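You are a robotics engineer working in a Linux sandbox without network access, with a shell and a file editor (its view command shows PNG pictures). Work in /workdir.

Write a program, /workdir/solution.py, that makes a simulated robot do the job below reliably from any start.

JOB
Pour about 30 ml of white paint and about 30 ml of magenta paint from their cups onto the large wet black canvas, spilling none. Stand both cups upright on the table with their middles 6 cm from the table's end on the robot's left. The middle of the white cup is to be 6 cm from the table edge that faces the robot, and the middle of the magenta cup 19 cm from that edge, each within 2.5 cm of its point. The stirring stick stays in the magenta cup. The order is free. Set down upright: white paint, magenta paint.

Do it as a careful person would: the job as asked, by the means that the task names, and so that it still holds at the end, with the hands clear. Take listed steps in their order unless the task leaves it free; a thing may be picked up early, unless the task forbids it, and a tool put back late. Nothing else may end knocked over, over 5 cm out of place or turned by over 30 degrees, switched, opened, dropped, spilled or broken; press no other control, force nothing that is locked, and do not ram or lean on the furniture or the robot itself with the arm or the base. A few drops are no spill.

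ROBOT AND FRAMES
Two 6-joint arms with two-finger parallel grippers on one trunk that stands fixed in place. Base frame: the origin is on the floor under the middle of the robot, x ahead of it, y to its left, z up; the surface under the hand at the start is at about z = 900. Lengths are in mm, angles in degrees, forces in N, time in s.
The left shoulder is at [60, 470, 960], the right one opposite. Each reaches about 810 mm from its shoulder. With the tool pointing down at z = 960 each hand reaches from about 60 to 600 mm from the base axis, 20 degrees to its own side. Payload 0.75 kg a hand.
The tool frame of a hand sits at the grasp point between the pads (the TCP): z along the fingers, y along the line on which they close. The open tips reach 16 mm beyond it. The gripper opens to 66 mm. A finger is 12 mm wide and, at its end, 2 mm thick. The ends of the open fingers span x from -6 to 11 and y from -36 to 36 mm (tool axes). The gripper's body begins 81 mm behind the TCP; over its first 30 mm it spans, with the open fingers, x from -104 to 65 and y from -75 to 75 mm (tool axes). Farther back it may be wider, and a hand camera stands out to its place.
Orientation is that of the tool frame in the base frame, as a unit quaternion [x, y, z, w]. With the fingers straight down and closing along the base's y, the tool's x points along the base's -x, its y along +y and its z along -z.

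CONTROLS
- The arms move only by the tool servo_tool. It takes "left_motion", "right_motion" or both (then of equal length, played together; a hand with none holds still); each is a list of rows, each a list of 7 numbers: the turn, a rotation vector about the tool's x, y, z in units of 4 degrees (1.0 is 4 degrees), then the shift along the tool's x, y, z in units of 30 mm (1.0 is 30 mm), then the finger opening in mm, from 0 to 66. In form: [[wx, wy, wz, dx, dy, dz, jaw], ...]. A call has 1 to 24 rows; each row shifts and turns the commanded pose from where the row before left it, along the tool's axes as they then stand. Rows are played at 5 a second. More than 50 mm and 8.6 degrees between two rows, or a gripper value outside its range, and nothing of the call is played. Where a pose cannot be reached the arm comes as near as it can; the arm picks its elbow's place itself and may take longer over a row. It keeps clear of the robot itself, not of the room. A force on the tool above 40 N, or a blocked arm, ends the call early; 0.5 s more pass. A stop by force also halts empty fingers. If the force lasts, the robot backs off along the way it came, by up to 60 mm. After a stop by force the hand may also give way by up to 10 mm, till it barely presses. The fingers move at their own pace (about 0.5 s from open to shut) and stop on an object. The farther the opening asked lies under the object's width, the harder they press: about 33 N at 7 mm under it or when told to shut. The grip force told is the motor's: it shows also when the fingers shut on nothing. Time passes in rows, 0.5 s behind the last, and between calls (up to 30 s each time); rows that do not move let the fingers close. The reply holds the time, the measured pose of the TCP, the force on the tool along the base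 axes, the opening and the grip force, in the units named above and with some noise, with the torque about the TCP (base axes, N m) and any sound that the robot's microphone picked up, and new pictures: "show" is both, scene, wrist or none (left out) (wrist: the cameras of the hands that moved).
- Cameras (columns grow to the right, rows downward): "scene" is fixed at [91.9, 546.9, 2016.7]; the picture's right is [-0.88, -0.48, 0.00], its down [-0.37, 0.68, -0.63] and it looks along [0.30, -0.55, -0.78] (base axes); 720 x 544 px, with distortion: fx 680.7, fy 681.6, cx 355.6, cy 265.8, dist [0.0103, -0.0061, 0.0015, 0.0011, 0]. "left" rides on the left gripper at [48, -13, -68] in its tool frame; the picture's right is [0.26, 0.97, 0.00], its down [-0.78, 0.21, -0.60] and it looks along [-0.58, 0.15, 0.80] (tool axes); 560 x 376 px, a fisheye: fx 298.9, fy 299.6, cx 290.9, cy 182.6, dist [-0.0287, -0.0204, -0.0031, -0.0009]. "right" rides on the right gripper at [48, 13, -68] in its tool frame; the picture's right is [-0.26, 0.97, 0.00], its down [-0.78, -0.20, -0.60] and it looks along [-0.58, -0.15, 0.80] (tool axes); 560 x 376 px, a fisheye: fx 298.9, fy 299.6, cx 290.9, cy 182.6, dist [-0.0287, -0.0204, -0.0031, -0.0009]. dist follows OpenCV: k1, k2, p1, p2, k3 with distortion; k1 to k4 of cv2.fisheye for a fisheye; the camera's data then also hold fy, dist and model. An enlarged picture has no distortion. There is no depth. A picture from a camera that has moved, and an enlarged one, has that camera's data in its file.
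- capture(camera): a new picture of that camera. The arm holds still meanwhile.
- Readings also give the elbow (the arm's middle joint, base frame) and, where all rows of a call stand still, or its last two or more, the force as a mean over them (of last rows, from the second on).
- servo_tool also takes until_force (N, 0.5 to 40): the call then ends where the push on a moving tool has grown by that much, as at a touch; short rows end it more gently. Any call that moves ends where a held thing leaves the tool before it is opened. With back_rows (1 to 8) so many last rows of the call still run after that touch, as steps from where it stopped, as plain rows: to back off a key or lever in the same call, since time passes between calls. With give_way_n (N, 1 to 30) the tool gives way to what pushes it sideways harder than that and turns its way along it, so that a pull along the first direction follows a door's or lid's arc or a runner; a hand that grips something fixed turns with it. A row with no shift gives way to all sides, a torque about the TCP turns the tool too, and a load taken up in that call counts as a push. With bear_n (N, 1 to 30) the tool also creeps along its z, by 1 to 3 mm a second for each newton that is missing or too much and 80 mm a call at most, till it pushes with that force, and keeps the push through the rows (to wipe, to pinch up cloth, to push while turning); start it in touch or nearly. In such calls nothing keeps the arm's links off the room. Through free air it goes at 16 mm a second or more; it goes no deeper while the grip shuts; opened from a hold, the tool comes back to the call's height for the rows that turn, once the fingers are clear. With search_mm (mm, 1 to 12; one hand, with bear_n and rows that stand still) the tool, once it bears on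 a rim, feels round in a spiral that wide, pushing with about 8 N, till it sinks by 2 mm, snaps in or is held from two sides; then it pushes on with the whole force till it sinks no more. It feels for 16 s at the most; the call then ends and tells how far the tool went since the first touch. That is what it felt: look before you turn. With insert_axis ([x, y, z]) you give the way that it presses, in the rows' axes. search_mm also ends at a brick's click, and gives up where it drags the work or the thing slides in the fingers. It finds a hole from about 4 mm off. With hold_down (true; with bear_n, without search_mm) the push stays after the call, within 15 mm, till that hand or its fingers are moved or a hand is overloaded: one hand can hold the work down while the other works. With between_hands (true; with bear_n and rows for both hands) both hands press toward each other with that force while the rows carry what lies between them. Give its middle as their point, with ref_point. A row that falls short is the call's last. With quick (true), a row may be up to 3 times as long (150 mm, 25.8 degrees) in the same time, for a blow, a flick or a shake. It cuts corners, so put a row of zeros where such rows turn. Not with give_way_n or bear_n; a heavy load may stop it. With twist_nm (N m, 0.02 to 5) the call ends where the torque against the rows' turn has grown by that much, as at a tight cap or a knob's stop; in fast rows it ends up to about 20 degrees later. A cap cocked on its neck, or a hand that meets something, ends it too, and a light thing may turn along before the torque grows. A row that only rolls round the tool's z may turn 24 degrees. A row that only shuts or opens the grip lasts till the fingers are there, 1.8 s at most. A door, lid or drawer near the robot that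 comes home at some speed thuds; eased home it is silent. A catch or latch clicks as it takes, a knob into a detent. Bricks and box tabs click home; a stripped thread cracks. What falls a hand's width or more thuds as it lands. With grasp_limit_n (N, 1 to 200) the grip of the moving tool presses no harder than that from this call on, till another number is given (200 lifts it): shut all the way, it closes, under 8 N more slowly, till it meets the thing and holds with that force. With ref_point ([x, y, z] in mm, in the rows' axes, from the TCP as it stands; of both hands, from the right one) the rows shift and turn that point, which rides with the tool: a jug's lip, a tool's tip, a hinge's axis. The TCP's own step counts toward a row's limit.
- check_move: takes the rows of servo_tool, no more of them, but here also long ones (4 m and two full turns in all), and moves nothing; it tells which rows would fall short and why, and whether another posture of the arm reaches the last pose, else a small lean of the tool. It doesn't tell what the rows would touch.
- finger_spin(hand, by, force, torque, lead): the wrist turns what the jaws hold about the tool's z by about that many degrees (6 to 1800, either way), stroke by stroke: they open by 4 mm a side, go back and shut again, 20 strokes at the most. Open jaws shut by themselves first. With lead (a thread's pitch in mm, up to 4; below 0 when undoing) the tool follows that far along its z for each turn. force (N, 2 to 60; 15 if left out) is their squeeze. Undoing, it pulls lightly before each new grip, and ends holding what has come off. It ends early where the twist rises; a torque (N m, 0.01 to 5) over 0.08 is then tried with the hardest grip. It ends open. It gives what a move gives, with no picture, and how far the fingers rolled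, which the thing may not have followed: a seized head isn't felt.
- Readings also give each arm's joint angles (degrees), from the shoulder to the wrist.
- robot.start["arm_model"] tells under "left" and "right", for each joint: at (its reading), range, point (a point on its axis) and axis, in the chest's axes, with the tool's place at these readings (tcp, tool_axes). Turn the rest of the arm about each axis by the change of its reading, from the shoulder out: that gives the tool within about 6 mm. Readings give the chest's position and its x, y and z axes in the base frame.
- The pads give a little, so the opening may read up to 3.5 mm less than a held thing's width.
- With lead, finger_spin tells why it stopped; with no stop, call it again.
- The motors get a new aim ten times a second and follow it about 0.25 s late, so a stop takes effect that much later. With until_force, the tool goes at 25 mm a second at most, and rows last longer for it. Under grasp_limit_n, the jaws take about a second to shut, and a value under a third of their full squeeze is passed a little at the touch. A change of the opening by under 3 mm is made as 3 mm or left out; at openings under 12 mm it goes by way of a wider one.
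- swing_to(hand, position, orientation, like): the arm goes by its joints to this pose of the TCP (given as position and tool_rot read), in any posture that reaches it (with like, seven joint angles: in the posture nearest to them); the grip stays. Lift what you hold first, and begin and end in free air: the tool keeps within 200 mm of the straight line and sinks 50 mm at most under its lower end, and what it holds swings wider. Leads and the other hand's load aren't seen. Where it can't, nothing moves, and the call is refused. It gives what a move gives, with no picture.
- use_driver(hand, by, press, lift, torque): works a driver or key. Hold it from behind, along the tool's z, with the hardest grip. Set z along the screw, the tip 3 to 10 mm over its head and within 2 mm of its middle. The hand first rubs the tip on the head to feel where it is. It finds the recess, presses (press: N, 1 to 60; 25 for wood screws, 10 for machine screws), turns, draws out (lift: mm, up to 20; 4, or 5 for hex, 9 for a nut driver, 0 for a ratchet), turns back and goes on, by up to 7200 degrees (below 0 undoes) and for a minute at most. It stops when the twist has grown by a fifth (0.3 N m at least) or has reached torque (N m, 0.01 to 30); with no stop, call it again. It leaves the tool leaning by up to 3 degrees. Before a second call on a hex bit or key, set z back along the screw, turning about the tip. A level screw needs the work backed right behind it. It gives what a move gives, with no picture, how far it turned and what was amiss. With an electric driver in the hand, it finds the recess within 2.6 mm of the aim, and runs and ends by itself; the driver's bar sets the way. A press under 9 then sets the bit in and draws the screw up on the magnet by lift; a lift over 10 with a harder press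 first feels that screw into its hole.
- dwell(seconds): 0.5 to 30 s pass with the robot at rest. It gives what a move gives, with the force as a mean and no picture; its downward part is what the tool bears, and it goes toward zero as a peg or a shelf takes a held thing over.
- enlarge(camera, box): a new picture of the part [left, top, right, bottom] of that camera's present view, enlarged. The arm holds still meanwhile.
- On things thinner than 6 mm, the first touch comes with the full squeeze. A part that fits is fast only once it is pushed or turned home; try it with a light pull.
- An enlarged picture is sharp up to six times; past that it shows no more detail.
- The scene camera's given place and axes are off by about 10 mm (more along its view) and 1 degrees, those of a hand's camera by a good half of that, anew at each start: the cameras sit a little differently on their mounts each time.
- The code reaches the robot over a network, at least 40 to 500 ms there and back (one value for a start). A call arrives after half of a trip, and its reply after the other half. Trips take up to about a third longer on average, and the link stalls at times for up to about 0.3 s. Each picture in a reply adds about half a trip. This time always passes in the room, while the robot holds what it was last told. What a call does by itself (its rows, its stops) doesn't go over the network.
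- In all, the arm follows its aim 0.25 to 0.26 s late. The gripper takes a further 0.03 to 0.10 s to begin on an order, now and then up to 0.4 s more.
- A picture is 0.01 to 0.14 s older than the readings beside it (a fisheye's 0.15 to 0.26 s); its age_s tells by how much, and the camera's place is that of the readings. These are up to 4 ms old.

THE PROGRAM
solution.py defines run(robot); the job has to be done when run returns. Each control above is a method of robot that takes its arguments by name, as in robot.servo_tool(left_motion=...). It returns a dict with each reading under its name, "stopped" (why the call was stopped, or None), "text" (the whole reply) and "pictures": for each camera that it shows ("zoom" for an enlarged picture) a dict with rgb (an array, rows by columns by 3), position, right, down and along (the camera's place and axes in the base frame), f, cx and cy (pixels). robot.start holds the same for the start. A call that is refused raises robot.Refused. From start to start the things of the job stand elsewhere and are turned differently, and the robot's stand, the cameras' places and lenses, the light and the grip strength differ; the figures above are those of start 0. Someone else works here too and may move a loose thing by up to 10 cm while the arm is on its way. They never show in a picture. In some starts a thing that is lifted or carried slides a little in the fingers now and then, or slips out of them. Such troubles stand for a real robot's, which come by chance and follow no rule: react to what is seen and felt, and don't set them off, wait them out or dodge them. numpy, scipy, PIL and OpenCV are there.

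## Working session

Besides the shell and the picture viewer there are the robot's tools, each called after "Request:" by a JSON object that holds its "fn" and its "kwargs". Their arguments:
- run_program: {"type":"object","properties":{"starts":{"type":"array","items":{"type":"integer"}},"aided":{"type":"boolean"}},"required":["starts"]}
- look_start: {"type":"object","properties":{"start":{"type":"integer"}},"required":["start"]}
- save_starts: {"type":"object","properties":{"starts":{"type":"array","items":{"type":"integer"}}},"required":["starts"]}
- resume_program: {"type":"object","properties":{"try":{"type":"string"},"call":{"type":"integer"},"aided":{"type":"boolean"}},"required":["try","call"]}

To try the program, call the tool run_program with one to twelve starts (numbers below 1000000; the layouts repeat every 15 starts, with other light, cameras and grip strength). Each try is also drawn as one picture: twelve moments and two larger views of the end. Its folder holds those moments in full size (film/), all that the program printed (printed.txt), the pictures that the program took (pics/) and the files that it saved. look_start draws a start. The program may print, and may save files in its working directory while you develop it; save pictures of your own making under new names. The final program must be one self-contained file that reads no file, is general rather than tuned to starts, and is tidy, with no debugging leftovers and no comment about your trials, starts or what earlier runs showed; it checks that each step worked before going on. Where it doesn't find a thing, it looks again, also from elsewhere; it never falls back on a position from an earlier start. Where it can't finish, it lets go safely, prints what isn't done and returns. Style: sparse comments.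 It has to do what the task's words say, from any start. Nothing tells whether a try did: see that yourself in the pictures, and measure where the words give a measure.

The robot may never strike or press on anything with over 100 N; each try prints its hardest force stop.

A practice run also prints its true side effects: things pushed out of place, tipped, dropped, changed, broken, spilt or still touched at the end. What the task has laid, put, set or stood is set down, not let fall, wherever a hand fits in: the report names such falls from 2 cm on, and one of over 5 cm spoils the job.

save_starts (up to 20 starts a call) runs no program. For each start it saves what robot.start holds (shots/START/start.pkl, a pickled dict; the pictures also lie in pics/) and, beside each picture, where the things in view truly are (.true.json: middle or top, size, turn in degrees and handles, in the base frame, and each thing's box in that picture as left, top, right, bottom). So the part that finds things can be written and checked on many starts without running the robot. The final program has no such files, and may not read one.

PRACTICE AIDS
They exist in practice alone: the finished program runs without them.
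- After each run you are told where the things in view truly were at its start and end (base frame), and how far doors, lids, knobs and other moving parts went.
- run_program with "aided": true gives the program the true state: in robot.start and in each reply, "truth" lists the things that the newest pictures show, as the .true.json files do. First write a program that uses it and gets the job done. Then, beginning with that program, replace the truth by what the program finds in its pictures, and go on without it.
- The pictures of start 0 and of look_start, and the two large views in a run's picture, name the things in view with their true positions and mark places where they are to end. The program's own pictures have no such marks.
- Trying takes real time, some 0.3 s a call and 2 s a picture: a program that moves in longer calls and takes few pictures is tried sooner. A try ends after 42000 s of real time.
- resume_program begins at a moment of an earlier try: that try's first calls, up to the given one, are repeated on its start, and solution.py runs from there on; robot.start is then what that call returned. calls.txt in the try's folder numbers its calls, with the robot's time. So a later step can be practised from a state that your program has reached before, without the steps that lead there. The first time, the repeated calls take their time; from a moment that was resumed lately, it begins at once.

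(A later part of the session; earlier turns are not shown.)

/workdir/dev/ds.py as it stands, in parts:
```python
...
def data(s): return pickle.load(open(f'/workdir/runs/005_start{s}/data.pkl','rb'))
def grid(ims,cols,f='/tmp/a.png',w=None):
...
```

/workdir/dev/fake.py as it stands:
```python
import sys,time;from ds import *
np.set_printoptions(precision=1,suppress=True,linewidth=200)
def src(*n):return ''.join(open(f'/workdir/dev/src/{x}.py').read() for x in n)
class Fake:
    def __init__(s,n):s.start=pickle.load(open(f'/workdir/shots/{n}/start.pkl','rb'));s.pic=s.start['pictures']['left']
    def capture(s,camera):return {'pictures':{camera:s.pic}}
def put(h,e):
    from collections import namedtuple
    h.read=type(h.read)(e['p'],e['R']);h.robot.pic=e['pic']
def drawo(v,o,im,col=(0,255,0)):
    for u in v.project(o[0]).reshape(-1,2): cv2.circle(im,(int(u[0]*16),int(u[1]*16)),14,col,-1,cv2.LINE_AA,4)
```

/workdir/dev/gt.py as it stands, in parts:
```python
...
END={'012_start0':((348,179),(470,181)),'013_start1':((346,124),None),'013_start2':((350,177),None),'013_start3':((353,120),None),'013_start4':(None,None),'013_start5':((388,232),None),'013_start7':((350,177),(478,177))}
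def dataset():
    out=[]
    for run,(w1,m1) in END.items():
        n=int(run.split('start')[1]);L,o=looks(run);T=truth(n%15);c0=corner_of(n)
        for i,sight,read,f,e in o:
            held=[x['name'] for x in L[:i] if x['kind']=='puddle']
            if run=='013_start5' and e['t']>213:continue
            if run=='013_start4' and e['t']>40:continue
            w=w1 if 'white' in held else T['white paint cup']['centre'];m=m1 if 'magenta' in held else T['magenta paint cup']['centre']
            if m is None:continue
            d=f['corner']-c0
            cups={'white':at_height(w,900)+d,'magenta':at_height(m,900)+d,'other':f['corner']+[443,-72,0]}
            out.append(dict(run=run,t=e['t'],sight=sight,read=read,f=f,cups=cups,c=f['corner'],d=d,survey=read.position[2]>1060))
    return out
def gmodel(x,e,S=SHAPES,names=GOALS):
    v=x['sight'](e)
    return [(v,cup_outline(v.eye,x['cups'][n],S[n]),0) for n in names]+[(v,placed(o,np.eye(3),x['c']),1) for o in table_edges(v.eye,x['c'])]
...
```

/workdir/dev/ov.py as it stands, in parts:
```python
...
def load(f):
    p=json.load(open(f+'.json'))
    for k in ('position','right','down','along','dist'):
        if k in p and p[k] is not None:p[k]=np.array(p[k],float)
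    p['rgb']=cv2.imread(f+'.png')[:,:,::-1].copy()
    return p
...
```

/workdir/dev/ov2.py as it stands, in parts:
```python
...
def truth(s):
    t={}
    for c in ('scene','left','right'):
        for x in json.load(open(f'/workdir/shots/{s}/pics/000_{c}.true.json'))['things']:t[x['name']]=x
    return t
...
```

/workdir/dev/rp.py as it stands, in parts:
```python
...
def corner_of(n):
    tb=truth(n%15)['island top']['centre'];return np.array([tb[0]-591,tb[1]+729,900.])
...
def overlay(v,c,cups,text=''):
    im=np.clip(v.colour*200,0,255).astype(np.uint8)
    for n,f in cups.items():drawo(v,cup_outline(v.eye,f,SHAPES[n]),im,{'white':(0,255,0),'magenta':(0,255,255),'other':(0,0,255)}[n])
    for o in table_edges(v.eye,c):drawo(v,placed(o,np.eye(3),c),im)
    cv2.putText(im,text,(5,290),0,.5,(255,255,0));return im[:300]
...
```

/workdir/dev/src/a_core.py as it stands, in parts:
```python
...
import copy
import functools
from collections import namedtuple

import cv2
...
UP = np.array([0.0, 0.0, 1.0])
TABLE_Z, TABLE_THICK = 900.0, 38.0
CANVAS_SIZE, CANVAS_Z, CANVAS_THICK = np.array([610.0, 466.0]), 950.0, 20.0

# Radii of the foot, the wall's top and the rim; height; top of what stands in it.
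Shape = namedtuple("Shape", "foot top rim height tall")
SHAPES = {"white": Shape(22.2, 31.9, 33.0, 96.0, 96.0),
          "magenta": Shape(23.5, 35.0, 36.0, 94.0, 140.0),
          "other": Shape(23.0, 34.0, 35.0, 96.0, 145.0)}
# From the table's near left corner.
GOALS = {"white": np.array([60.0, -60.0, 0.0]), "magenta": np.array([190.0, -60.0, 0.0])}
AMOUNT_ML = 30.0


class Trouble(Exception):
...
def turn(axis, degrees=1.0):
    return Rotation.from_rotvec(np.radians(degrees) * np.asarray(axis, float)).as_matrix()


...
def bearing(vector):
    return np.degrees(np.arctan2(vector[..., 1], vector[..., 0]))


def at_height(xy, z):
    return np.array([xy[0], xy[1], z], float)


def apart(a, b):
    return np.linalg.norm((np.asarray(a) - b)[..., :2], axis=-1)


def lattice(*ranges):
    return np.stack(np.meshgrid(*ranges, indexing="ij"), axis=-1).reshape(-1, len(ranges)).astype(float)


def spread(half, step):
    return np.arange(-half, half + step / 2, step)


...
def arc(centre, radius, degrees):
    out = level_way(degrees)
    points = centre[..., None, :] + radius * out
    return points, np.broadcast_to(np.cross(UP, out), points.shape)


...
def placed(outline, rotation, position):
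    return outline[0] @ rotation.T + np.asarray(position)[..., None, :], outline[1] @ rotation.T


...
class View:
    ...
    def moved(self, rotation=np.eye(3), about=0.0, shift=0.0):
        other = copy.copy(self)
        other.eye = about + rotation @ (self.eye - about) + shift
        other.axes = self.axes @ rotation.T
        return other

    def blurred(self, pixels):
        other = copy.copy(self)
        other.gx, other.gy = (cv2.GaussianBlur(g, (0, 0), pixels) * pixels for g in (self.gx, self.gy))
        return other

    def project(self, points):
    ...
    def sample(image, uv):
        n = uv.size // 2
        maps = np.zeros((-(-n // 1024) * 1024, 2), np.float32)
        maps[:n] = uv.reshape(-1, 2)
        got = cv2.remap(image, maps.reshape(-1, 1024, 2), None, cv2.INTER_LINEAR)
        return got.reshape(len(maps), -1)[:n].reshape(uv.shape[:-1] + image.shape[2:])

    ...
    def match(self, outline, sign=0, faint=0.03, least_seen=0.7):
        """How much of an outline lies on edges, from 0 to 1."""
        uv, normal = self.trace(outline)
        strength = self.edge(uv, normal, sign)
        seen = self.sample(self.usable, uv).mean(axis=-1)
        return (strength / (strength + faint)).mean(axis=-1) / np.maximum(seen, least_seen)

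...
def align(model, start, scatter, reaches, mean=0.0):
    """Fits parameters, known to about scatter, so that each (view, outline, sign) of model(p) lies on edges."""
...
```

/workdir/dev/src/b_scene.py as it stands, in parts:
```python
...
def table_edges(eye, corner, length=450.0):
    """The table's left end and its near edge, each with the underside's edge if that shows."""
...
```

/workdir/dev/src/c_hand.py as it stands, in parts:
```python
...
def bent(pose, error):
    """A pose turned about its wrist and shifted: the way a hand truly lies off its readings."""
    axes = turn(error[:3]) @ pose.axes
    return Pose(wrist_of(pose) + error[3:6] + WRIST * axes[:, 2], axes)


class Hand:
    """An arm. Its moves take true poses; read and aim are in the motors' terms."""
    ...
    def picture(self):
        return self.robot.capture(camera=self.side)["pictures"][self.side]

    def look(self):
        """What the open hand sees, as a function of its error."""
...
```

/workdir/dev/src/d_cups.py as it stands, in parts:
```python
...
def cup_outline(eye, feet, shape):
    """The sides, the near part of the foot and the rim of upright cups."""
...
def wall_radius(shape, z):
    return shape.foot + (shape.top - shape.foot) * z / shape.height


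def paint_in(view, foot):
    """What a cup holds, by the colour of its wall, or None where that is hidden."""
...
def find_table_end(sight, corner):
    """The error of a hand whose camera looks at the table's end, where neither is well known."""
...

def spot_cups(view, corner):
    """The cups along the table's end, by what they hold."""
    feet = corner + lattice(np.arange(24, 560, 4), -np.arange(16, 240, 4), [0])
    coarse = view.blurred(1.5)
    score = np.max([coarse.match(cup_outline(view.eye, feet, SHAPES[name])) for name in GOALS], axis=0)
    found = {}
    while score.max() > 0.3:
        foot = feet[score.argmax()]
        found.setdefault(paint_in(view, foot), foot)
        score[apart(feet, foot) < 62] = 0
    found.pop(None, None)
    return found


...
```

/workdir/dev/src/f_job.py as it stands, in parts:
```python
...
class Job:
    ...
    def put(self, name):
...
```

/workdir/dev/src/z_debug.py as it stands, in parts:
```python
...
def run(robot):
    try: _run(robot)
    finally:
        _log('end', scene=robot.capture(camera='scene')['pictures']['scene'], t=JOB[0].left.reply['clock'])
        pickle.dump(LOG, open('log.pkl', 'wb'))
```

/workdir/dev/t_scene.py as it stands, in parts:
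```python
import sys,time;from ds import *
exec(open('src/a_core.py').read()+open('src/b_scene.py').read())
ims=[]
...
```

```bash
cd /workdir/dev && cp -r src src_v1 && python - <<'E'
import re
p='src/a_core.py';s=open(p).read()
s=s.replace('''TABLE_Z, TABLE_THICK = 900.0, 38.0''','''TABLE_Z, TABLE_THICK = 900.0, 37.0''')
a=s.index('# Radii of the foot');b=s.index("# From the table's near left")
s=s[:a]+'''# Radii of the foot, the wall's top and the rim; height; top of what stands in it.
Shape = namedtuple("Shape", "foot top rim height tall")
SHAPES = {"white": Shape(21.7, 32.5, 33.7, 96.0, 96.0),
          "magenta": Shape(23.7, 35.4, 36.7, 94.0, 145.0),
          "other": Shape(23.0, 34.0, 35.0, 96.0, 145.0)}
# The same cups as their edges show in a whole fisheye picture.
LOOKS = {"white": Shape(21.2, 33.8, 35.2, 97.9, 0),
         "magenta": Shape(21.9, 36.8, 36.6, 98.1, 0),
         "other": Shape(21.6, 35.5, 36.0, 98.0, 0)}
'''+s[b:]
open(p,'w').write(s)
p='src/d_cups.py';s=open(p).read()
a=s.index('def spot_cups')
s=s[:a]+'''def peaks(places, score, least, gap):
    """The places that score best, no two nearer than the gap."""
    score = score.copy()
    while score.max() > least:
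        place = places[score.argmax()]
        score[np.linalg.norm(places - place, axis=1) < gap] = 0
        yield place


def spot_cups(view, corner):
    """The cups along the table's end, by what they hold."""
    feet = corner + lattice(np.arange(24, 560, 4), -np.arange(16, 240, 4), [0])
    coarse = view.blurred(1.5)
    score = np.max([coarse.match(cup_outline(view.eye, feet, LOOKS[name])) for name in GOALS], axis=0)
    found = {}
    for foot in peaks(feet, score, 0.3, 62):
        found.setdefault(paint_in(view, foot), foot)
    found.pop(None, None)
    return found


def table_end(view, corner, cups):
    """The outlines of the cups and of the table's edges, each with its view and sign."""
    return ([(view, cup_outline(view.eye, foot, LOOKS[name]), 0) for name, foot in cups.items()]
            + [(view, placed(edge, np.eye(3), corner), 1) for edge in table_edges(view.eye, corner)])


def guess_errors(sight, error, corner, cups, name):
    """Hand errors that lay the named cup's outline on a cup of its colour, and the rest on edges."""
    view, middle = sight(error), cups[name] + 50 * UP
    shifts, coarse = lattice(spread(39, 3), spread(39, 3), spread(27, 3)), view.blurred(2.0)
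    outline = cup_outline(view.eye, cups[name], LOOKS[name])
    score = coarse.match(placed(outline, np.eye(3), -shifts), 0, 0.06, 0.6)
    fitting = (s for s in peaks(shifts, score, 0.7 * score.max(), 14) if paint_in(view, cups[name] - s) == name)
    parts, guesses = table_end(view, corner, cups), []
    for shift in itertools.islice(fitting, 5):
        for orbit in lattice(*[spread(5, 2.5)] * 3):
            seen = coarse.moved(shift=shift).moved(turn(orbit), middle)
            rotation = error[:3] + orbit
            guesses.append((sum(seen.match(outline, sign, 0.06, 0.6) for _, outline, sign in parts), tuple(shift),
                            np.r_[rotation, seen.eye - sight(np.r_[rotation, 0, 0, 0]).eye]))
    best = {shift: guess for _, shift, guess in sorted(guesses, key=lambda g: -g[0])[::-1]}
    return list(best.values())[-3:]


def fit_cups(sight, guesses, error, doubt, corner, cups, play):
    """Refines a hand's error and the cups' places together. Gives them, and how well each cup shows."""

    def feet(p):
        return {name: at_height(xy, TABLE_Z) for name, xy in zip(cups, p[6:].reshape(-1, 2))}

    def model(p):
        return table_end(sight(p[:6]), corner, feet(p))

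    def quality(p):
        return [view.match(outline, sign, 0.03, 0.6) for view, outline, sign in model(p)]

    places = np.ravel([foot[:2] for foot in cups.values()])
    scatter = np.r_[doubt, np.full(len(places), play)]
    best = max((align(model, np.r_[guess, places], scatter, [10, 7, 5, 3, 3], np.r_[error, places]) for guess in guesses),
               key=lambda p: sum(quality(p)))
    return best[:6], feet(best), dict(zip([*cups, "table"], quality(best)))


'''
open(p,'w').write(s)
s=open('src/a_core.py').read().replace('import functools\n','import functools\nimport itertools\n');open('src/a_core.py','w').write(s)
E
sed -i 's/SHAPES\[n\]/LOOKS[n]/' rp.py; sed -i 's/S=SHAPES/S=LOOKS/' gt.py
cat > t_close.py <<'E'
from gt import *
import multiprocessing as mp
X=dataset();G=pickle.load(open('gt.pkl','rb'))
def one(k):
    x=X[k];rng=np.random.default_rng(k);out=[]
    if x['survey']:return ''
    g=G[x['run'],x['t']];P=bent(x['read'],g)
    name=min(GOALS,key=lambda n:np.linalg.norm(np.cross(x['cups'][n]+46*UP-P.position,P.axes[:,2])))
    near={n:f for n,f in x['cups'].items() if n in GOALS and apart(f,x['cups'][name])<170}
    e0,c0,q0=fit_cups(x['sight'],[g],g,np.array([4,4,4,20,20,10.]),x['c'],near,5);P=bent(x['read'],e0)
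    for j in range(3):
        orb=rng.normal(size=3)*2.5;v=x['sight'](e0).moved(shift=rng.normal(size=3)*[12,12,8]).moved(turn(orb),near[name]+50*UP);r=e0[:3]+orb
        e=np.r_[r,v.eye-x['sight'](np.r_[r,0,0,0]).eye];cups={n:f+[*rng.normal(size=2)*4,0] for n,f in near.items()}
        t=time.time();gs=guess_errors(x['sight'],e,x['c'],cups,name)
        if not gs:out.append('NONE');continue
        e1,c1,q=fit_cups(x['sight'],gs,e,np.array([3,3,3,15,15,10.]),x['c'],cups,6);Q=bent(x['read'],e1)
        d=(c1[name]+46*UP-Q.position)@Q.axes-(c0[name]+46*UP-P.position)@P.axes
        out.append(f"d{np.linalg.norm(d):.1f} r{np.linalg.norm(e1[:3]-e0[:3]):.1f} p{np.linalg.norm(Q.position-P.position):.0f} q{q[name]:.2f}/{q['table']:.2f}")
    return f"{x['run'][4:]} {x['t']:.0f} {name[0]} {np.linalg.norm(near[name]+46*UP-P.position):.0f} q{q0[name]:.2f}/{q0['table']:.2f} | "+' | '.join(out)+f' {time.time()-t:.1f}s\n'
cv2.setNumThreads(1)
with mp.Pool(2) as p:print(''.join(p.map(one,range(len(X)),1)))
E
OMP_NUM_THREADS=1 OPENBLAS_NUM_THREADS=1 timeout 570 python t_close.py
```

```text
start0 18 w 131 q0.52/0.84 | d0.5 r0.2 p1 q0.52/0.85 | d0.5 r0.5 p2 q0.52/0.84 | d1.2 r0.6 p3 q0.51/0.84 1.7s
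start0 21 w 63 q0.47/0.85 | d0.5 r0.1 p1 q0.47/0.86 | d0.5 r0.5 p1 q0.49/0.85 | d15.6 r4.8 p15 q0.42/0.80 1.7s
start0 182 m 119 q0.59/0.52 | d0.2 r0.7 p6 q0.57/0.53 | d3.1 r2.7 p7 q0.52/0.43 | d7.2 r2.4 p7 q0.57/0.47 1.4s
start0 185 m 89 q0.25/0.00 | d35.9 r5.8 p31 q0.40/0.11 | d31.6 r1.9 p40 q0.36/0.15 | d39.5 r4.7 p36 q0.52/0.20 1.4s
start1 22 w 121 q0.61/0.78 | d0.9 r4.2 p7 q0.55/0.28 | d0.5 r2.3 p10 q0.59/0.23 | d0.2 r0.4 p2 q0.61/0.79 1.3s
start1 26 w 62 q0.60/0.45 | d0.2 r6.9 p8 q0.56/0.11 | d2.9 r2.5 p14 q0.57/0.13 | d8.4 r6.0 p13 q0.38/0.12 1.6s
start1 244 m 127 q0.63/0.57 | d0.1 r0.2 p1 q0.62/0.56 | d0.9 r1.7 p6 q0.59/0.54 | d0.2 r0.3 p2 q0.64/0.57 1.3s
start1 248 m 71 q0.56/0.47 | d9.3 r2.0 p10 q0.46/0.26 | NONE | d2.1 r0.9 p1 q0.52/0.47 1.3s
start2 20 w 150 q0.56/0.88 | d0.6 r0.2 p1 q0.56/0.88 | d1.1 r2.5 p8 q0.47/0.86 | d6.6 r1.3 p7 q0.52/0.86 1.9s
start2 24 w 72 q0.59/0.86 | d1.1 r1.5 p4 q0.58/0.86 | d5.9 r0.5 p2 q0.50/0.86 | d0.8 r2.0 p4 q0.53/0.85 1.9s
start2 229 m 150 q0.63/0.68 | d1.0 r1.9 p5 q0.65/0.70 | d1.1 r2.2 p12 q0.65/0.67 | d1.2 r1.5 p6 q0.62/0.70 1.4s
start2 232 m 71 q0.63/0.53 | d0.5 r1.3 p5 q0.62/0.51 | d4.6 r6.3 p11 q0.37/0.53 | d19.8 r3.2 p17 q0.45/0.50 1.3s
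start3 20 w 150 q0.63/0.87 | d0.2 r0.1 p3 q0.63/0.87 | d0.0 r0.1 p0 q0.63/0.87 | d0.8 r1.9 p5 q0.57/0.84 1.8s
start3 23 w 70 q0.58/0.86 | d2.0 r1.5 p1 q0.51/0.86 | d4.3 r1.6 p5 q0.50/0.86 | d6.0 r0.7 p2 q0.42/0.87 1.6s
start3 201 m 143 q0.65/0.68 | d0.1 r0.2 p2 q0.65/0.69 | d0.7 r1.9 p5 q0.64/0.68 | d0.1 r0.2 p1 q0.65/0.68 1.2s
start3 204 m 82 q0.62/0.54 | d1.2 r1.2 p4 q0.61/0.54 | d0.3 r0.6 p8 q0.61/0.51 | d7.4 r0.9 p7 q0.49/0.57 1.0s
start4 19 w 159 q0.16/0.04 | d39.4 r7.5 p43 q0.26/0.14 | d30.0 r3.1 p15 q0.24/0.10 | d46.2 r4.3 p39 q0.26/0.10 1.8s
start4 36 w 167 q0.21/0.05 | d44.2 r2.8 p38 q0.30/0.10 | d41.1 r3.9 p38 q0.33/0.14 | d38.1 r4.5 p37 q0.34/0.13 1.8s
start5 19 w 122 q0.54/0.86 | d19.4 r5.0 p27 q0.43/0.41 | d0.3 r0.2 p2 q0.54/0.85 | d3.3 r1.6 p5 q0.48/0.85 1.8s
start5 22 w 52 q0.58/0.85 | d1.9 r0.9 p1 q0.48/0.86 | d6.4 r4.6 p11 q0.42/0.30 | d0.1 r0.2 p6 q0.58/0.86 1.7s
start5 209 m 113 q0.56/0.58 | d0.6 r1.5 p4 q0.55/0.59 | d2.1 r3.0 p14 q0.51/0.28 | d5.3 r1.8 p9 q0.51/0.57 0.9s
start5 212 m 47 q0.42/0.45 | d6.6 r2.9 p6 q0.48/0.43 | d11.5 r1.3 p11 q0.41/0.39 | d8.0 r0.6 p9 q0.51/0.41 1.0s
start7 19 w 151 q0.60/0.84 | d0.2 r0.4 p1 q0.60/0.85 | d0.8 r0.1 p1 q0.60/0.85 | d0.2 r0.3 p1 q0.60/0.84 1.7s
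start7 23 w 73 q0.55/0.83 | d17.2 r5.2 p16 q0.29/0.23 | d2.4 r1.3 p2 q0.48/0.82 | d0.3 r0.1 p3 q0.55/0.83 1.7s
start7 164 m 154 q0.59/0.64 | d2.1 r1.3 p4 q0.61/0.65 | d0.3 r0.8 p5 q0.59/0.64 | d1.2 r2.2 p7 q0.61/0.62 1.1s
start7 167 m 74 q0.57/0.52 | d15.0 r1.8 p15 q0.45/0.30 | d15.2 r1.6 p14 q0.45/0.50 | d1.1 r0.8 p1 q0.55/0.52 1.5s
```

```bash
cd /workdir/dev && cat > t_chain.py <<'E'
from gt import *
import multiprocessing as mp
X=dataset();G=pickle.load(open('gt.pkl','rb'))
WIDE=np.array([3.5,3.5,3.5,20,20,7.]);NARROW=np.array([1.5,1.5,1.5,8,8,5.])
def one(run):
    out=[];ims=[];err=np.zeros(6);doubt=WIDE;first=True
    for x in X:
        if x['run']!=run:continue
        c=x['c']
        if x['survey']:
            e=find_table_end(x['sight'],c)
            if e is None:out.append('no table');continue
            err,cups,q=fit_cups(x['sight'],[e],err,doubt,c,spot_cups(x['sight'](e),c),40);first=True;show=cups
        else:
            P=bent(x['read'],err);name=min(GOALS,key=lambda n:np.linalg.norm(np.cross(x['cups'][n]+46*UP-P.position,P.axes[:,2])))
            near={n:f for n,f in cups.items() if n in GOALS and apart(f,cups[name])<170}
            gs=guess_errors(x['sight'],err,c,near,name)+([] if first else [err])
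            if not gs:out.append('no guess');continue
            err,show,q=fit_cups(x['sight'],gs,err,np.array([3,3,3,15,15,8.]) if doubt is WIDE else NARROW,c,near,6);cups[name]=show[name];doubt=NARROW;first=False
        out.append(f"{run[4:]} {x['t']:.0f} {'S' if x['survey'] else 'c'} {err} "+' '.join(f"{n[0]}{(f-x['cups'][n])[:2]}{q[n]:.2f}" for n,f in show.items())+f" t{q['table']:.2f}")
        ims.append(overlay(x['sight'](err),c,show,f"{run} {x['t']:.0f}"))
    return out,ims
cv2.setNumThreads(1)
runs=sys.argv[1:] or list(END)
with mp.Pool(2) as p:R=p.map(one,runs,1)
for o,_ in R:print('\n'.join(o))
grid([i for (o,ims),r in zip(R,runs) if r=='013_start4' for i in ims],2)
E
OMP_NUM_THREADS=1 OPENBLAS_NUM_THREADS=1 timeout 570 python t_chain.py
```

```text
start0 10 S [  0.1   2.4   0.1 -18.6 -11.7   2. ] m[ 2.4 -1.3]0.67 o[-3.6  2.3]0.66 w[ 2.3 -0.6]0.63 t0.85
start0 18 c [  0.3   1.8  -0.  -23.9 -14.9   6. ] m[-0.7  0.8]0.58 w[ 1.3 -0.8]0.52 t0.84
start0 21 c [  0.3   1.7   0.1 -25.  -15.5   5.2] m[-0.8 -0.5]0.39 w[ 0.7 -0.3]0.48 t0.85
start0 165 S [  0.2   2.1   0.4 -22.4 -12.4   5. ] m[ 3.1 -2.3]0.67 o[-1.3  2.3]0.64 w[ 1.4 -1.6]0.53 t0.86
start0 182 c [  0.4   1.2   0.4 -23.2 -12.1   7.6] m[ 5.5 -0.2]0.58 t0.53
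start0 185 c [  0.3   1.6   0.2 -22.3 -13.6   6.4] m[4.4 0.2]0.51 t0.44
start0 325 S [  0.1   2.    0.3 -22.9 -10.6   6. ] m[ 3.7 -2.8]0.63 o[2.1 1.1]0.65 w[ 1.4 -1.7]0.50 t0.86
start1 11 S [ 1.8 -0.  -2.4  1.6  4.2 -1.1] o[-5.1  1.3]0.65 m[ 0.7 -1.3]0.65 w[ 1.  -0.5]0.54 t0.86
start1 22 c [ 1.2 -1.5 -2.7 -1.8  5.8  5.2] m[0.6 0.3]0.63 w[ 1.3 -0.6]0.61 t0.78
start1 26 c [ 0.9 -1.5 -2.8 -1.   6.   5.3] m[1.  0.5]0.51 w[ 1.7 -0.1]0.60 t0.45
start1 222 S [ 2.3 -0.2 -2.2 -1.4  2.5  3.3] o[-5.1  3.2]0.65 m[ 1.4 -1.8]0.64 w[ 1.4 -0.1]0.60 t0.86
start1 244 c [ 2.2 -1.4 -2.5 -0.2  3.9  8.8] m[3.3 1. ]0.61 t0.57
start1 248 c [ 2.  -1.5 -2.6 -0.1  3.9  8. ] m[3. 1.]0.56 t0.49
start2 10 S [-2.5 -2.4 -0.2 -9.8  7.   0.9] m[ 5.8 -2.8]0.65 o[ 5.  -0.4]0.64 w[3.3 0.1]0.57 t0.86
start2 20 c [-1.  -1.6  1.2 -6.7 -1.7  5.9] m[1.4 0.4]0.65 w[ 2.1 -1.3]0.56 t0.87
start2 24 c [-0.7 -1.5  1.8 -7.5 -2.   5.4] m[1.6 0. ]0.44 w[ 1.6 -0.6]0.61 t0.87
start2 208 S [-1.7 -2.4 -0.3 -9.1  0.7  6.1] m[ 3.7 -2. ]0.67 o[-1.2  2.8]0.66 w[ 1.9 -1.6]0.52 t0.87
start2 229 c [-1.6 -1.9  1.1 -8.   0.9  3.8] m[3.5 0.3]0.63 t0.68
start2 232 c [-1.8 -1.4  1.3 -6.6  1.4  3.2] m[2.7 0.9]0.63 t0.51
start3 10 S [-1.1 -1.7  0.9  3.6 10.4  0.9] m[ 1.2 -1.1]0.71 o[ 0.8 -1.2]0.66 w[ 1.2 -0.7]0.55 t0.86
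start3 20 c [0.  0.4 1.8 6.9 8.9 6.6] m[0.7 0.2]0.49 w[ 1.2 -1. ]0.63 t0.87
start3 23 c [0.6 0.5 2.2 8.5 8.1 6.8] m[-1.2  1.8]0.39 w[ 2.7 -0.6]0.58 t0.87
start3 180 S [-0.7 -1.5  0.7  8.   7.6  6.2] m[ 1.3 -0.6]0.72 o[-1.5  0.3]0.64 w[ 0.9 -2.1]0.55 t0.87
start3 201 c [-0.8 -0.9  1.9  6.8 11.7  4.4] m[ 2.6 -0. ]0.65 t0.68
start3 204 c [-0.6 -0.7  2.   7.2 11.4  4.9] m[2.4 1. ]0.62 t0.54
start4 10 S [ 2.8  3.1 -0.  12.6  0.  -2.1] m[11.4 -5.6]0.65 o[18.6  1.1]0.60 w[ 2.4 -0.9]0.53 t0.86
start4 19 c [  3.2   0.5  -3.9  22.  -15.9  -0.1] m[ 7.8 -0.2]0.58 w[ 4.5 -1. ]0.53 t0.84
start4 28 S [  4.    4.4  -1.3  23.4 -15.4  -0.9] m[ 1. -2.]0.70 o[-1.4  2.7]0.64 w[-0.3 -0.5]0.62 t0.85
start4 36 c [  3.4   2.2  -4.8  24.2 -15.5   3.4] m[-1.8  1.1]0.60 w[-0.4 -0.3]0.60 t0.86
start5 10 S [  2.    3.   -2.  -18.3  11.4   1.4] m[ 8.8 -4.2]0.69 o[6.2 3.5]0.65 w[ 4.9 -0.7]0.52 t0.85
start5 19 c [  1.5   0.7  -4.6 -19.5   4.9   5.8] m[ 6.6 -1.5]0.50 w[ 7.3 -4.2]0.43 t0.86
start5 22 c [  2.1  -0.1  -4.6 -15.6  -0.5   3.8] m[ 7.6 -0.5]0.31 w[ 6.4 -0. ]0.58 t0.85
start5 188 S [  2.7   3.   -2.3 -17.2   4.7   5. ] m[ 5.7 -3.3]0.66 w[ 0.7 -1.8]0.53 t0.85
start5 209 c [  3.3   1.7  -3.7 -15.   -2.1   3.8] m[4.5 0.3]0.57 t0.58
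start5 212 c [  3.6   1.2  -4.  -14.8  -4.2   4.5] m[ 4.4 -3.5]0.43 t0.41
start7 10 S [-1.   1.2  1.3 -2.7 11.5  0.5] m[ 1.3 -0.4]0.66 w[269.7 -25.9]0.63 o[ 56. -49.]0.33 t0.83
start7 19 c [-0.6  1.5  1.7 -8.3 11.4  1.8] m[2.5 0.3]0.55 w[269.7 -24.8]0.43 t0.74
start7 23 c [  0.3   1.8   2.4 -10.9   8.1   5.9] m[1.7 1.7]0.41 w[272.4 -25.6]0.34 t0.83
start7 153 S [-0.5  0.9  1.6 -8.2  6.6  5.2] m[ 0.4 -0.5]0.66 w[374.   -8.5]0.63 o[ 97.4 -81. ]0.40 t0.83
start7 164 c [ -0.4   1.9   1.9 -10.7  10.8   5.8] m[ 0.9 -0.6]0.59 w[374.8  -6.7]0.60 t0.65
start7 167 c [  0.4   2.4   2.  -11.3   9.1   8.3] m[1.2 0.4]0.54 w[374.   -7.3]0.56 t0.52
start7 279 S [-0.   0.9  1.6 -8.   2.9  7. ] w[128.6   0.2]0.65 o[ 95.9 -84.5]0.46 t0.84
```

View /tmp/a.png

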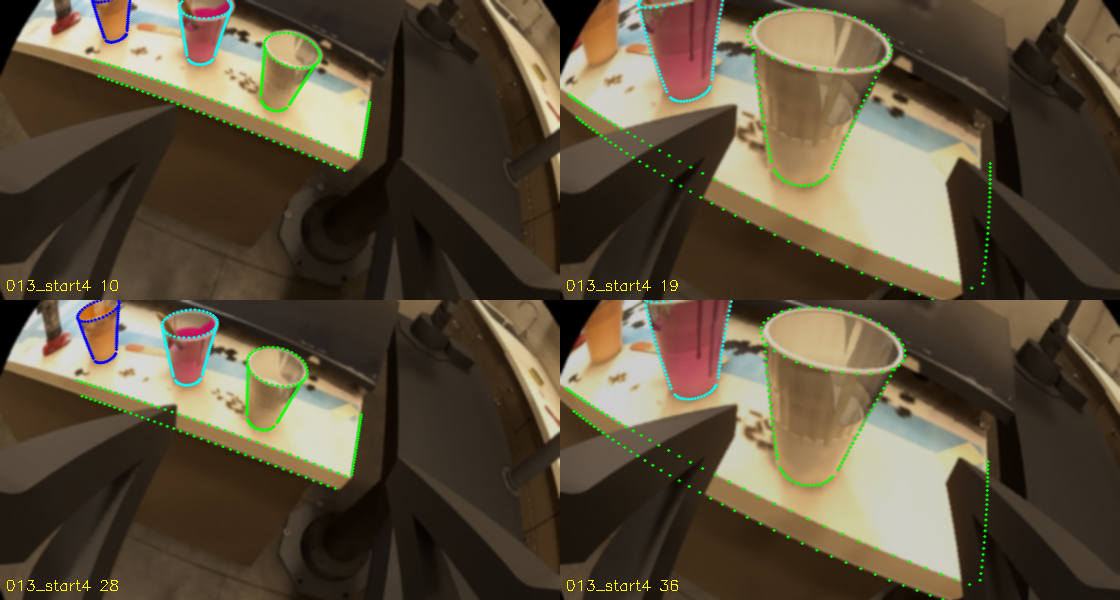

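```bash
cd /workdir/dev && cat > t_col.py <<'E'
from gt import *
X=dataset();G=pickle.load(open('gt.pkl','rb'));V=[]
for x in X:
    if x['survey']:V.append((x['run'][4:],x['sight'](G[x['run'],x['t']]),x['c'],x['cups']))
for s in S:
    r=Fake(s);h=Hand(r,'left');D=data(s);T=truth(s);c=corner_of(s);put(h,D['s2']);sight=h.look();e=find_table_end(sight,c)
    cups={n:at_height(T[n+' paint cup']['centre'],900) for n in GOALS};cups['other']=c+[443,-72,0]
    e,cups,q=fit_cups(sight,[e],np.zeros(6),np.array([3.5,3.5,3.5,20,20,7.]),c,cups,5);V.append((f'5_{s}',sight(e),c,cups))
np.set_printoptions(precision=2);ims=[]
def med(v,P):
    uv=v.project(P);seen=v.sample(v.usable,uv)>.5
    return np.median(v.sample(v.colour,uv)[seen],axis=0)+.01 if seen.any() else np.ones(3)*np.nan
for n,v,c,cups in V:
    side=med(v,c+lattice(np.arange(20,450,10),[0],[-12,-18,-24]));top=med(v,c+lattice(np.arange(20,450,10),[-6,-10,-14],[0]))
    o=''
    for k,f in cups.items():
        fr=bearing(v.eye-f)+spread(50,10);w=med(v,np.array([arc(f+z*UP,wall_radius(SHAPES['other'],z),fr)[0] for z in range(6,36,4)]))
        o+=f" {k[0]} R/B {w[0]/w[2]:.2f} /side {w[0]/w[2]/(side[0]/side[2]):.2f} m{w[0]*w[2]/w[1]**2:.2f} |"
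    print(n,f'side {side[0]/side[2]:.2f} top {top[0]/top[2]:.2f}',o)
    ims.append(np.clip(v.rgb[:200,:420],0,255).astype(np.uint8))
grid(ims[::2],4)
E
OMP_NUM_THREADS=1 OPENBLAS_NUM_THREADS=1 timeout 570 python t_col.py
```

```text
Traceback (most recent call last):
  File "/workdir/dev/t_col.py", line 8, in <module>
    e,cups,q=fit_cups(sight,[e],np.zeros(6),np.array([3.5,3.5,3.5,20,20,7.]),c,cups,5);V.append((f'5_{s}',sight(e),c,cups))
             ~~~~~~~~^^^^^^^^^^^^^^^^^^^^^^^^^^^^^^^^^^^^^^^^^^^^^^^^^^^^^^^^^^^^^^^^^
  File "<string>", line 560, in fit_cups
  File "<string>", line 560, in <genexpr>
  File "<string>", line 192, in align
  File "<string>", line 553, in model
  File "<string>", line 550, in feet
ValueError: cannot reshape array of size 1 into shape (2)
```

View /tmp/a.png

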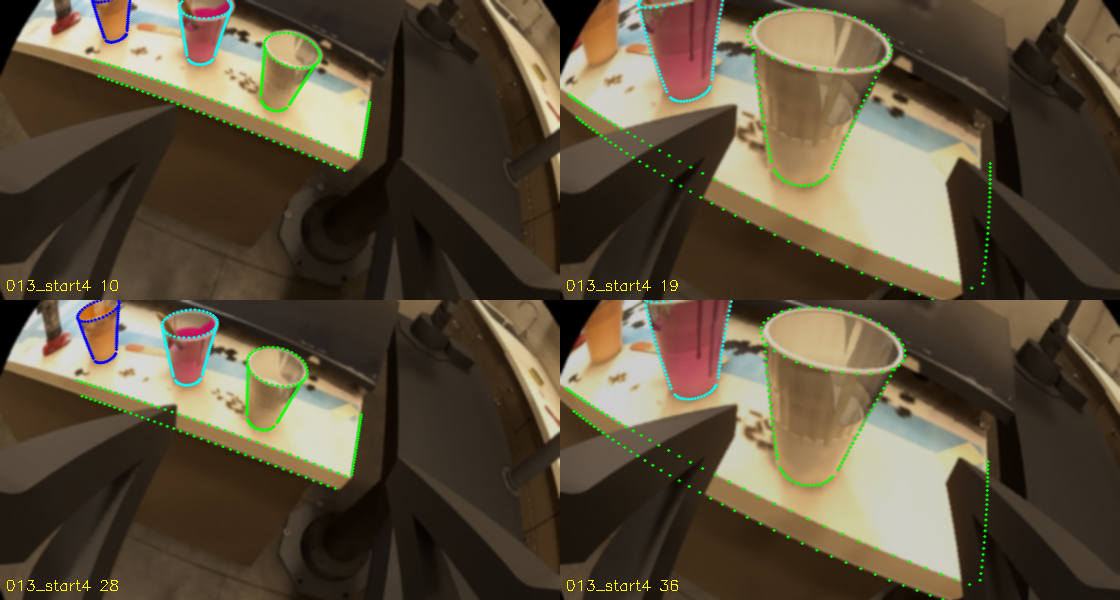

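```bash
cd /workdir/dev && python - <<'E'
s=open('t_col.py').read()
s=s.replace("c=corner_of(s);put(h,D['s2']);sight=h.look();e=find_table_end(sight,c)\n","c=corner_of(s);put(h,D['s2']);sight=h.look();e=find_table_end(sight,c)\n    if e is None:print('NONE',s,h.read.position-c,bearing(h.read.axes[:,2]));cv2.imwrite(f'/tmp/none{s}.png',D['s2']['pic']['rgb'][...,::-1]);continue\n")
open('t_col.py','w').write(s)
E
OMP_NUM_THREADS=1 OPENBLAS_NUM_THREADS=1 timeout 570 python t_col.py
```

```text
NONE 2 [184.6 100.8 223.7] -90.3633191685025
NONE 7 [184.6 102.  224. ] -90.45944579859272
NONE 8 [187.   51.5 225.6] -90.38826016185926
NONE 10 [186.5 103.2 224.1] -90.53184992480988
NONE 11 [183.8 101.8 224.6] -90.29107708876181
start0 side 2.06 top 1.09  w R/B 1.81 /side 0.88 m0.87 | m R/B 1.96 /side 0.95 m1.97 | o R/B 2.71 /side 1.31 m0.79 |
start0 side 2.07 top 1.09  w R/B 1.81 /side 0.87 m0.85 | m R/B 1.98 /side 0.96 m1.97 | o R/B 2.75 /side 1.33 m0.79 |
start0 side 2.07 top 1.10  w R/B 1.79 /side 0.87 m0.86 | m R/B 2.06 /side 1.00 m1.88 | o R/B 2.12 /side 1.03 m0.89 |
start1 side 2.25 top 1.19  w R/B 1.95 /side 0.87 m0.83 | m R/B 2.18 /side 0.97 m2.11 | o R/B 3.21 /side 1.43 m0.74 |
start1 side 2.28 top 1.20  w R/B 1.99 /side 0.87 m0.82 | m R/B 2.21 /side 0.97 m2.00 | o R/B 3.35 /side 1.47 m0.73 |
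start2 side 2.08 top 1.28  w R/B 1.88 /side 0.91 m0.83 | m R/B 2.02 /side 0.97 m1.96 | o R/B 2.98 /side 1.43 m0.76 |
start2 side 2.10 top 1.31  w R/B 1.92 /side 0.91 m0.83 | m R/B 2.06 /side 0.98 m1.98 | o R/B 3.05 /side 1.45 m0.75 |
start3 side 2.05 top 1.16  w R/B 1.81 /side 0.89 m0.81 | m R/B 1.95 /side 0.95 m1.88 | o R/B 2.79 /side 1.36 m0.75 |
start3 side 2.07 top 1.15  w R/B 1.83 /side 0.89 m0.81 | m R/B 1.99 /side 0.96 m1.88 | o R/B 2.90 /side 1.40 m0.74 |
start4 side 2.05 top 1.26  w R/B 1.86 /side 0.91 m0.85 | m R/B 2.02 /side 0.98 m1.97 | o R/B 2.97 /side 1.45 m0.79 |
start4 side 2.04 top 1.21  w R/B 1.85 /side 0.91 m0.85 | m R/B 2.00 /side 0.98 m1.99 | o R/B 2.91 /side 1.42 m0.78 |
start5 side 1.92 top 1.01  w R/B 1.74 /side 0.90 m0.86 | m R/B 1.90 /side 0.99 m2.00 | o R/B 2.62 /side 1.36 m0.77 |
start5 side 1.92 top 1.01  w R/B 1.66 /side 0.87 m0.81 | m R/B 1.90 /side 0.99 m1.97 | o R/B 2.45 /side 1.28 m0.77 |
start7 side 2.07 top 1.08  w R/B 1.78 /side 0.86 m0.84 | m R/B 1.90 /side 0.92 m1.84 | o R/B 2.39 /side 1.15 m0.81 |
start7 side 2.08 top 1.01  w R/B 1.64 /side 0.79 m0.78 | m R/B 1.88 /side 0.90 m1.81 | o R/B 2.32 /side 1.12 m0.76 |
start7 side 2.08 top 1.04  w R/B 1.66 /side 0.80 m0.79 | m R/B 2.05 /side 0.99 m1.81 | o R/B 2.46 /side 1.19 m0.77 |
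5_1 side 2.27 top 1.44  w R/B 2.00 /side 0.88 m0.83 | m R/B 2.18 /side 0.96 m1.86 | o R/B 3.39 /side 1.49 m0.73 |
5_3 side 2.07 top 1.49  w R/B 1.84 /side 0.89 m0.81 | m R/B 2.05 /side 0.99 m1.95 | o R/B 2.91 /side 1.41 m0.74 |
5_4 side 2.03 top 1.40  w R/B 1.85 /side 0.91 m0.85 | m R/B 1.93 /side 0.95 m1.42 | o R/B 2.75 /side 1.36 m0.82 |
5_5 side 1.96 top 1.17  w R/B 1.66 /side 0.85 m0.87 | m R/B nan /side nan mnan | o R/B 2.41 /side 1.23 m0.85 |
5_9 side 2.18 top 1.40  w R/B 1.88 /side 0.86 m0.80 | m R/B nan /side nan mnan | o R/B nan /side nan mnan |
5_12 side 2.00 top 1.32  w R/B 1.76 /side 0.88 m0.82 | m R/B nan /side nan mnan | o R/B 2.67 /side 1.33 m0.78 |
5_14 side 1.95 top 1.24  w R/B 1.82 /side 0.94 m0.84 | m R/B 1.97 /side 1.01 m1.87 | o R/B 2.83 /side 1.46 m0.75 |
```

View /tmp/a.png

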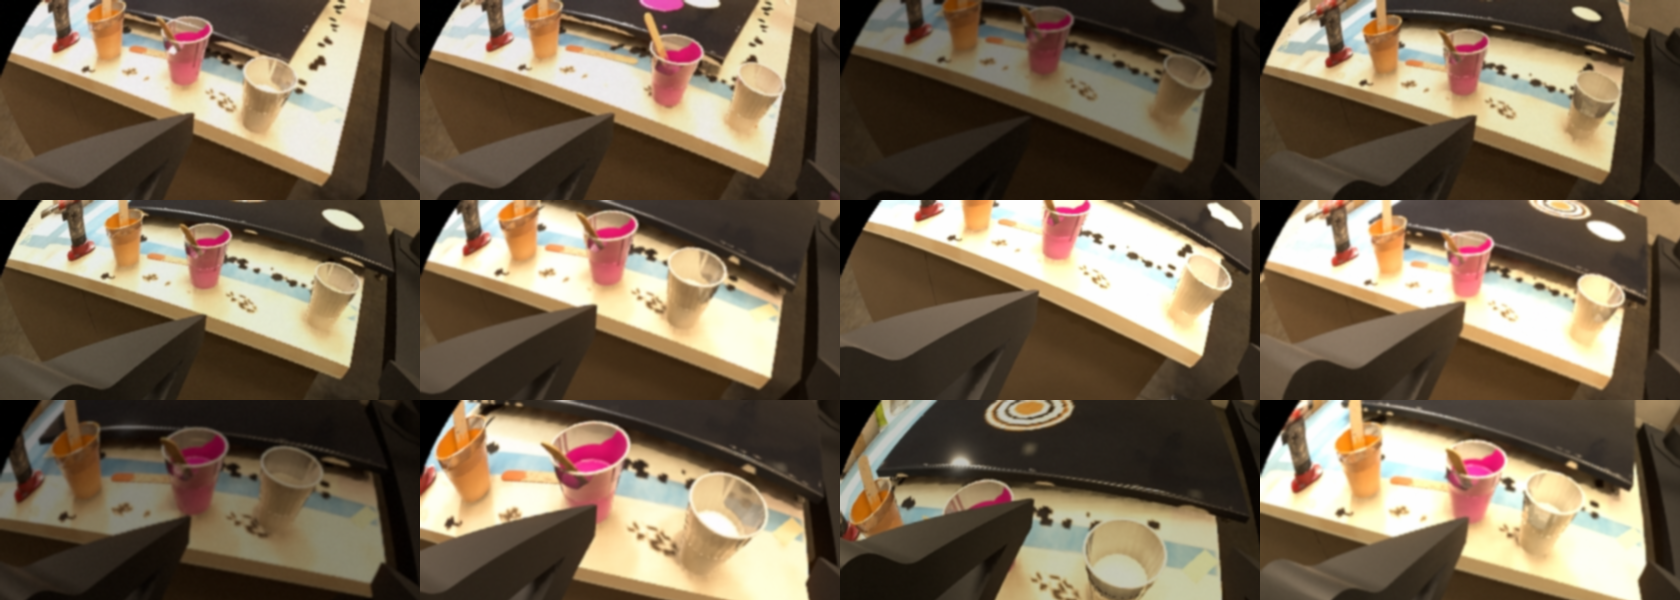

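```bash
cd /workdir/dev && python - <<'E'
s=open('t_col.py').read()
s=s.replace("seen=v.sample(v.usable,uv)>.5","seen=(v.sample(v.usable,uv)>.5)&(v.sample(v.rgb,uv)[...,0]<240)").replace("range(6,36,4)","range(6,50,4)").replace("for s in S:","for s in [1,3,4,14]:")
s=s.replace("    if x['survey']:V.append","    if x['survey'] or x['run'][-1] in '17':V.append")
open('t_col.py','w').write(s)
E
OMP_NUM_THREADS=1 OPENBLAS_NUM_THREADS=1 timeout 570 python t_col.py
```

```text
start0 side 2.06 top 1.12  w R/B 1.82 /side 0.88 m0.87 | m R/B 1.96 /side 0.95 m1.96 | o R/B 2.76 /side 1.34 m0.81 |
start0 side 2.07 top 1.09  w R/B 1.81 /side 0.88 m0.86 | m R/B 1.98 /side 0.96 m1.92 | o R/B 2.80 /side 1.35 m0.79 |
start0 side 2.07 top 1.10  w R/B 1.80 /side 0.87 m0.86 | m R/B 2.06 /side 1.00 m1.87 | o R/B 2.30 /side 1.11 m0.84 |
start1 side 2.25 top 1.19  w R/B 1.94 /side 0.86 m0.84 | m R/B 2.21 /side 0.98 m2.09 | o R/B 3.28 /side 1.46 m0.73 |
start1 side 2.29 top 1.34  w R/B 1.96 /side 0.86 m0.83 | m R/B 2.18 /side 0.95 m2.34 | o R/B 3.53 /side 1.54 m0.71 |
start1 side 2.38 top 1.26  w R/B 1.95 /side 0.82 m0.83 | m R/B 2.14 /side 0.90 m2.47 | o R/B 3.55 /side 1.49 m0.72 |
start1 side 2.28 top 1.20  w R/B 2.01 /side 0.88 m0.81 | m R/B 2.20 /side 0.97 m1.99 | o R/B 3.45 /side 1.51 m0.72 |
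start1 side 2.25 top 1.22  w R/B 1.87 /side 0.83 m0.83 | m R/B 2.19 /side 0.97 m1.94 | o R/B 3.35 /side 1.49 m0.74 |
start1 side 2.39 top 1.38  w R/B 1.57 /side 0.66 m0.87 | m R/B 2.20 /side 0.92 m1.78 | o R/B 3.16 /side 1.32 m0.75 |
start2 side 2.08 top 1.28  w R/B 1.88 /side 0.90 m0.83 | m R/B 2.02 /side 0.97 m1.90 | o R/B 3.02 /side 1.45 m0.77 |
start2 side 2.10 top 1.31  w R/B 1.94 /side 0.92 m0.82 | m R/B 2.05 /side 0.97 m1.95 | o R/B 3.05 /side 1.45 m0.76 |
start3 side 2.05 top 1.16  w R/B 1.81 /side 0.89 m0.80 | m R/B 1.95 /side 0.95 m1.85 | o R/B 2.82 /side 1.38 m0.75 |
start3 side 2.07 top 1.15  w R/B 1.83 /side 0.88 m0.81 | m R/B 1.98 /side 0.96 m1.83 | o R/B 2.90 /side 1.40 m0.75 |
start4 side 2.05 top 1.75  w R/B 1.87 /side 0.91 m0.85 | m R/B 2.03 /side 0.99 m1.96 | o R/B 3.00 /side 1.46 m0.79 |
start4 side 2.04 top 1.72  w R/B 1.85 /side 0.90 m0.85 | m R/B 2.03 /side 0.99 m1.93 | o R/B 2.98 /side 1.46 m0.78 |
start5 side 1.92 top 1.56  w R/B 1.75 /side 0.91 m0.86 | m R/B 1.91 /side 1.00 m1.95 | o R/B 2.85 /side 1.48 m0.79 |
start5 side 1.92 top 1.28  w R/B 1.86 /side 0.97 m0.83 | m R/B 1.94 /side 1.01 m1.80 | o R/B 2.70 /side 1.41 m0.79 |
start7 side 2.07 top 1.32  w R/B 1.87 /side 0.90 m0.85 | m R/B 1.97 /side 0.95 m1.83 | o R/B 2.57 /side 1.24 m0.85 |
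start7 side 2.09 top 1.40  w R/B 1.86 /side 0.89 m0.84 | m R/B 1.99 /side 0.95 m2.06 | o R/B 2.81 /side 1.34 m0.78 |
start7 side 2.05 top nan  w R/B 1.89 /side 0.92 m0.85 | m R/B 2.03 /side 0.99 m2.16 | o R/B nan /side nan mnan |
start7 side 2.08 top 1.24  w R/B nan /side nan mnan | m R/B 2.03 /side 0.98 m1.95 | o R/B nan /side nan mnan |
start7 side 2.08 top 1.24  w R/B nan /side nan mnan | m R/B 2.03 /side 0.98 m2.02 | o R/B 2.97 /side 1.43 m0.79 |
start7 side 2.10 top 1.58  w R/B nan /side nan mnan | m R/B 2.03 /side 0.97 m1.98 | o R/B 3.29 /side 1.57 m0.73 |
start7 side 2.08 top 1.25  w R/B 1.94 /side 0.94 m0.83 | m R/B 2.06 /side 0.99 m1.79 | o R/B 2.73 /side 1.31 m0.84 |
5_1 side 2.27 top 1.44  w R/B 1.98 /side 0.87 m0.85 | m R/B 2.19 /side 0.96 m1.96 | o R/B 3.42 /side 1.50 m0.75 |
5_3 side 2.07 top 1.49  w R/B 1.83 /side 0.89 m0.81 | m R/B 2.03 /side 0.98 m1.98 | o R/B 2.95 /side 1.43 m0.76 |
5_4 side 2.03 top 1.80  w R/B 1.86 /side 0.92 m0.85 | m R/B 1.93 /side 0.95 m1.49 | o R/B 2.84 /side 1.39 m0.82 |
5_14 side 1.95 top 1.47  w R/B 1.85 /side 0.95 m0.82 | m R/B 1.95 /side 1.00 m1.89 | o R/B 2.77 /side 1.42 m0.77 |
```

```bash
cd /workdir/dev && python - <<'E'
s=open('t_col.py').read()
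s=s.replace("seen=(v.sample(v.usable,uv)>.5)&(v.sample(v.rgb,uv)[...,0]<240)","seen=(v.sample(v.usable,uv)>.5);red=v.sample(v.rgb,uv)[...,0]\n    if seen.any():seen&=red<=max(235,np.percentile(red[seen],25))").replace("range(6,50,4)","range(6,66,4)")
s=s.replace("print(n,f'side {side[0]/side[2]:.2f} top {top[0]/top[2]:.2f}',o)","print(n,o)").replace(" /side {w[0]/w[2]/(side[0]/side[2]):.2f}","")
s=s.replace("if x['survey'] or x['run'][-1] in '17':V.append","if x['survey'] or x['run'][-1] in '157':V.append")
open('t_col.py','w').write(s)
E
OMP_NUM_THREADS=1 OPENBLAS_NUM_THREADS=1 timeout 570 python t_col.py
```

```text
start0  w R/B 1.82 m0.87 | m R/B 1.96 m1.93 | o R/B 2.79 m0.79 |
start0  w R/B 1.81 m0.85 | m R/B 1.99 m1.87 | o R/B 2.83 m0.78 |
start0  w R/B 1.84 m0.86 | m R/B 2.05 m1.78 | o R/B 2.47 m0.81 |
start1  w R/B 1.94 m0.84 | m R/B 2.20 m2.06 | o R/B 3.24 m0.73 |
start1  w R/B 1.97 m0.83 | m R/B 2.21 m2.38 | o R/B 3.76 m0.70 |
start1  w R/B 1.95 m0.83 | m R/B 2.17 m2.53 | o R/B 3.73 m0.70 |
start1  w R/B 2.02 m0.82 | m R/B 2.18 m1.98 | o R/B 3.54 m0.70 |
start1  w R/B 2.00 m0.84 | m R/B 2.20 m1.99 | o R/B 3.41 m0.73 |
start1  w R/B 1.73 m0.86 | m R/B 2.19 m1.75 | o R/B 3.41 m0.73 |
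start2  w R/B 1.88 m0.84 | m R/B 2.02 m1.82 | o R/B 2.96 m0.76 |
start2  w R/B 1.96 m0.82 | m R/B 2.07 m1.92 | o R/B 3.01 m0.76 |
start3  w R/B 1.82 m0.82 | m R/B 1.93 m1.76 | o R/B 2.77 m0.76 |
start3  w R/B 1.84 m0.80 | m R/B 1.98 m1.78 | o R/B 2.85 m0.75 |
start4  w R/B 1.91 m0.84 | m R/B 2.03 m1.90 | o R/B 3.03 m0.77 |
start4  w R/B 1.87 m0.85 | m R/B 2.03 m1.88 | o R/B 3.02 m0.77 |
start5  w R/B 1.78 m0.85 | m R/B 1.92 m1.99 | o R/B 3.04 m0.79 |
start5  w R/B 1.74 m0.86 | m R/B 1.87 m2.00 | o R/B 3.34 m0.77 |
start5  w R/B 1.71 m0.85 | m R/B 1.86 m2.00 | o R/B 2.53 m0.77 |
start5  w R/B 1.85 m0.83 | m R/B 1.97 m1.90 | o R/B 2.90 m0.80 |
start5  w R/B 1.84 m0.83 | m R/B 1.96 m1.94 | o R/B 3.03 m0.81 |
start5  w R/B nan mnan | m R/B 1.88 m1.85 | o R/B 2.70 m0.72 |
start7  w R/B 1.89 m0.84 | m R/B 2.00 m1.91 | o R/B 3.01 m0.81 |
start7  w R/B 1.86 m0.85 | m R/B 2.01 m2.25 | o R/B 3.13 m0.74 |
start7  w R/B 1.91 m0.84 | m R/B 2.04 m2.39 | o R/B 2.20 m0.80 |
start7  w R/B 1.92 m0.83 | m R/B 2.03 m1.88 | o R/B 3.07 m0.77 |
start7  w R/B 1.92 m0.83 | m R/B 2.08 m2.02 | o R/B 3.19 m0.82 |
start7  w R/B 1.22 m0.84 | m R/B 2.05 m2.05 | o R/B 3.25 m0.80 |
start7  w R/B 1.94 m0.85 | m R/B 2.09 m1.81 | o R/B 3.08 m0.80 |
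5_1  w R/B 2.02 m0.83 | m R/B 2.19 m1.96 | o R/B 3.45 m0.76 |
5_3  w R/B 1.85 m0.80 | m R/B 1.99 m1.90 | o R/B 2.90 m0.78 |
5_4  w R/B 1.87 m0.85 | m R/B 1.95 m1.43 | o R/B 2.87 m0.81 |
5_14  w R/B 1.87 m0.82 | m R/B 1.97 m1.90 | o R/B 2.75 m0.79 |
```

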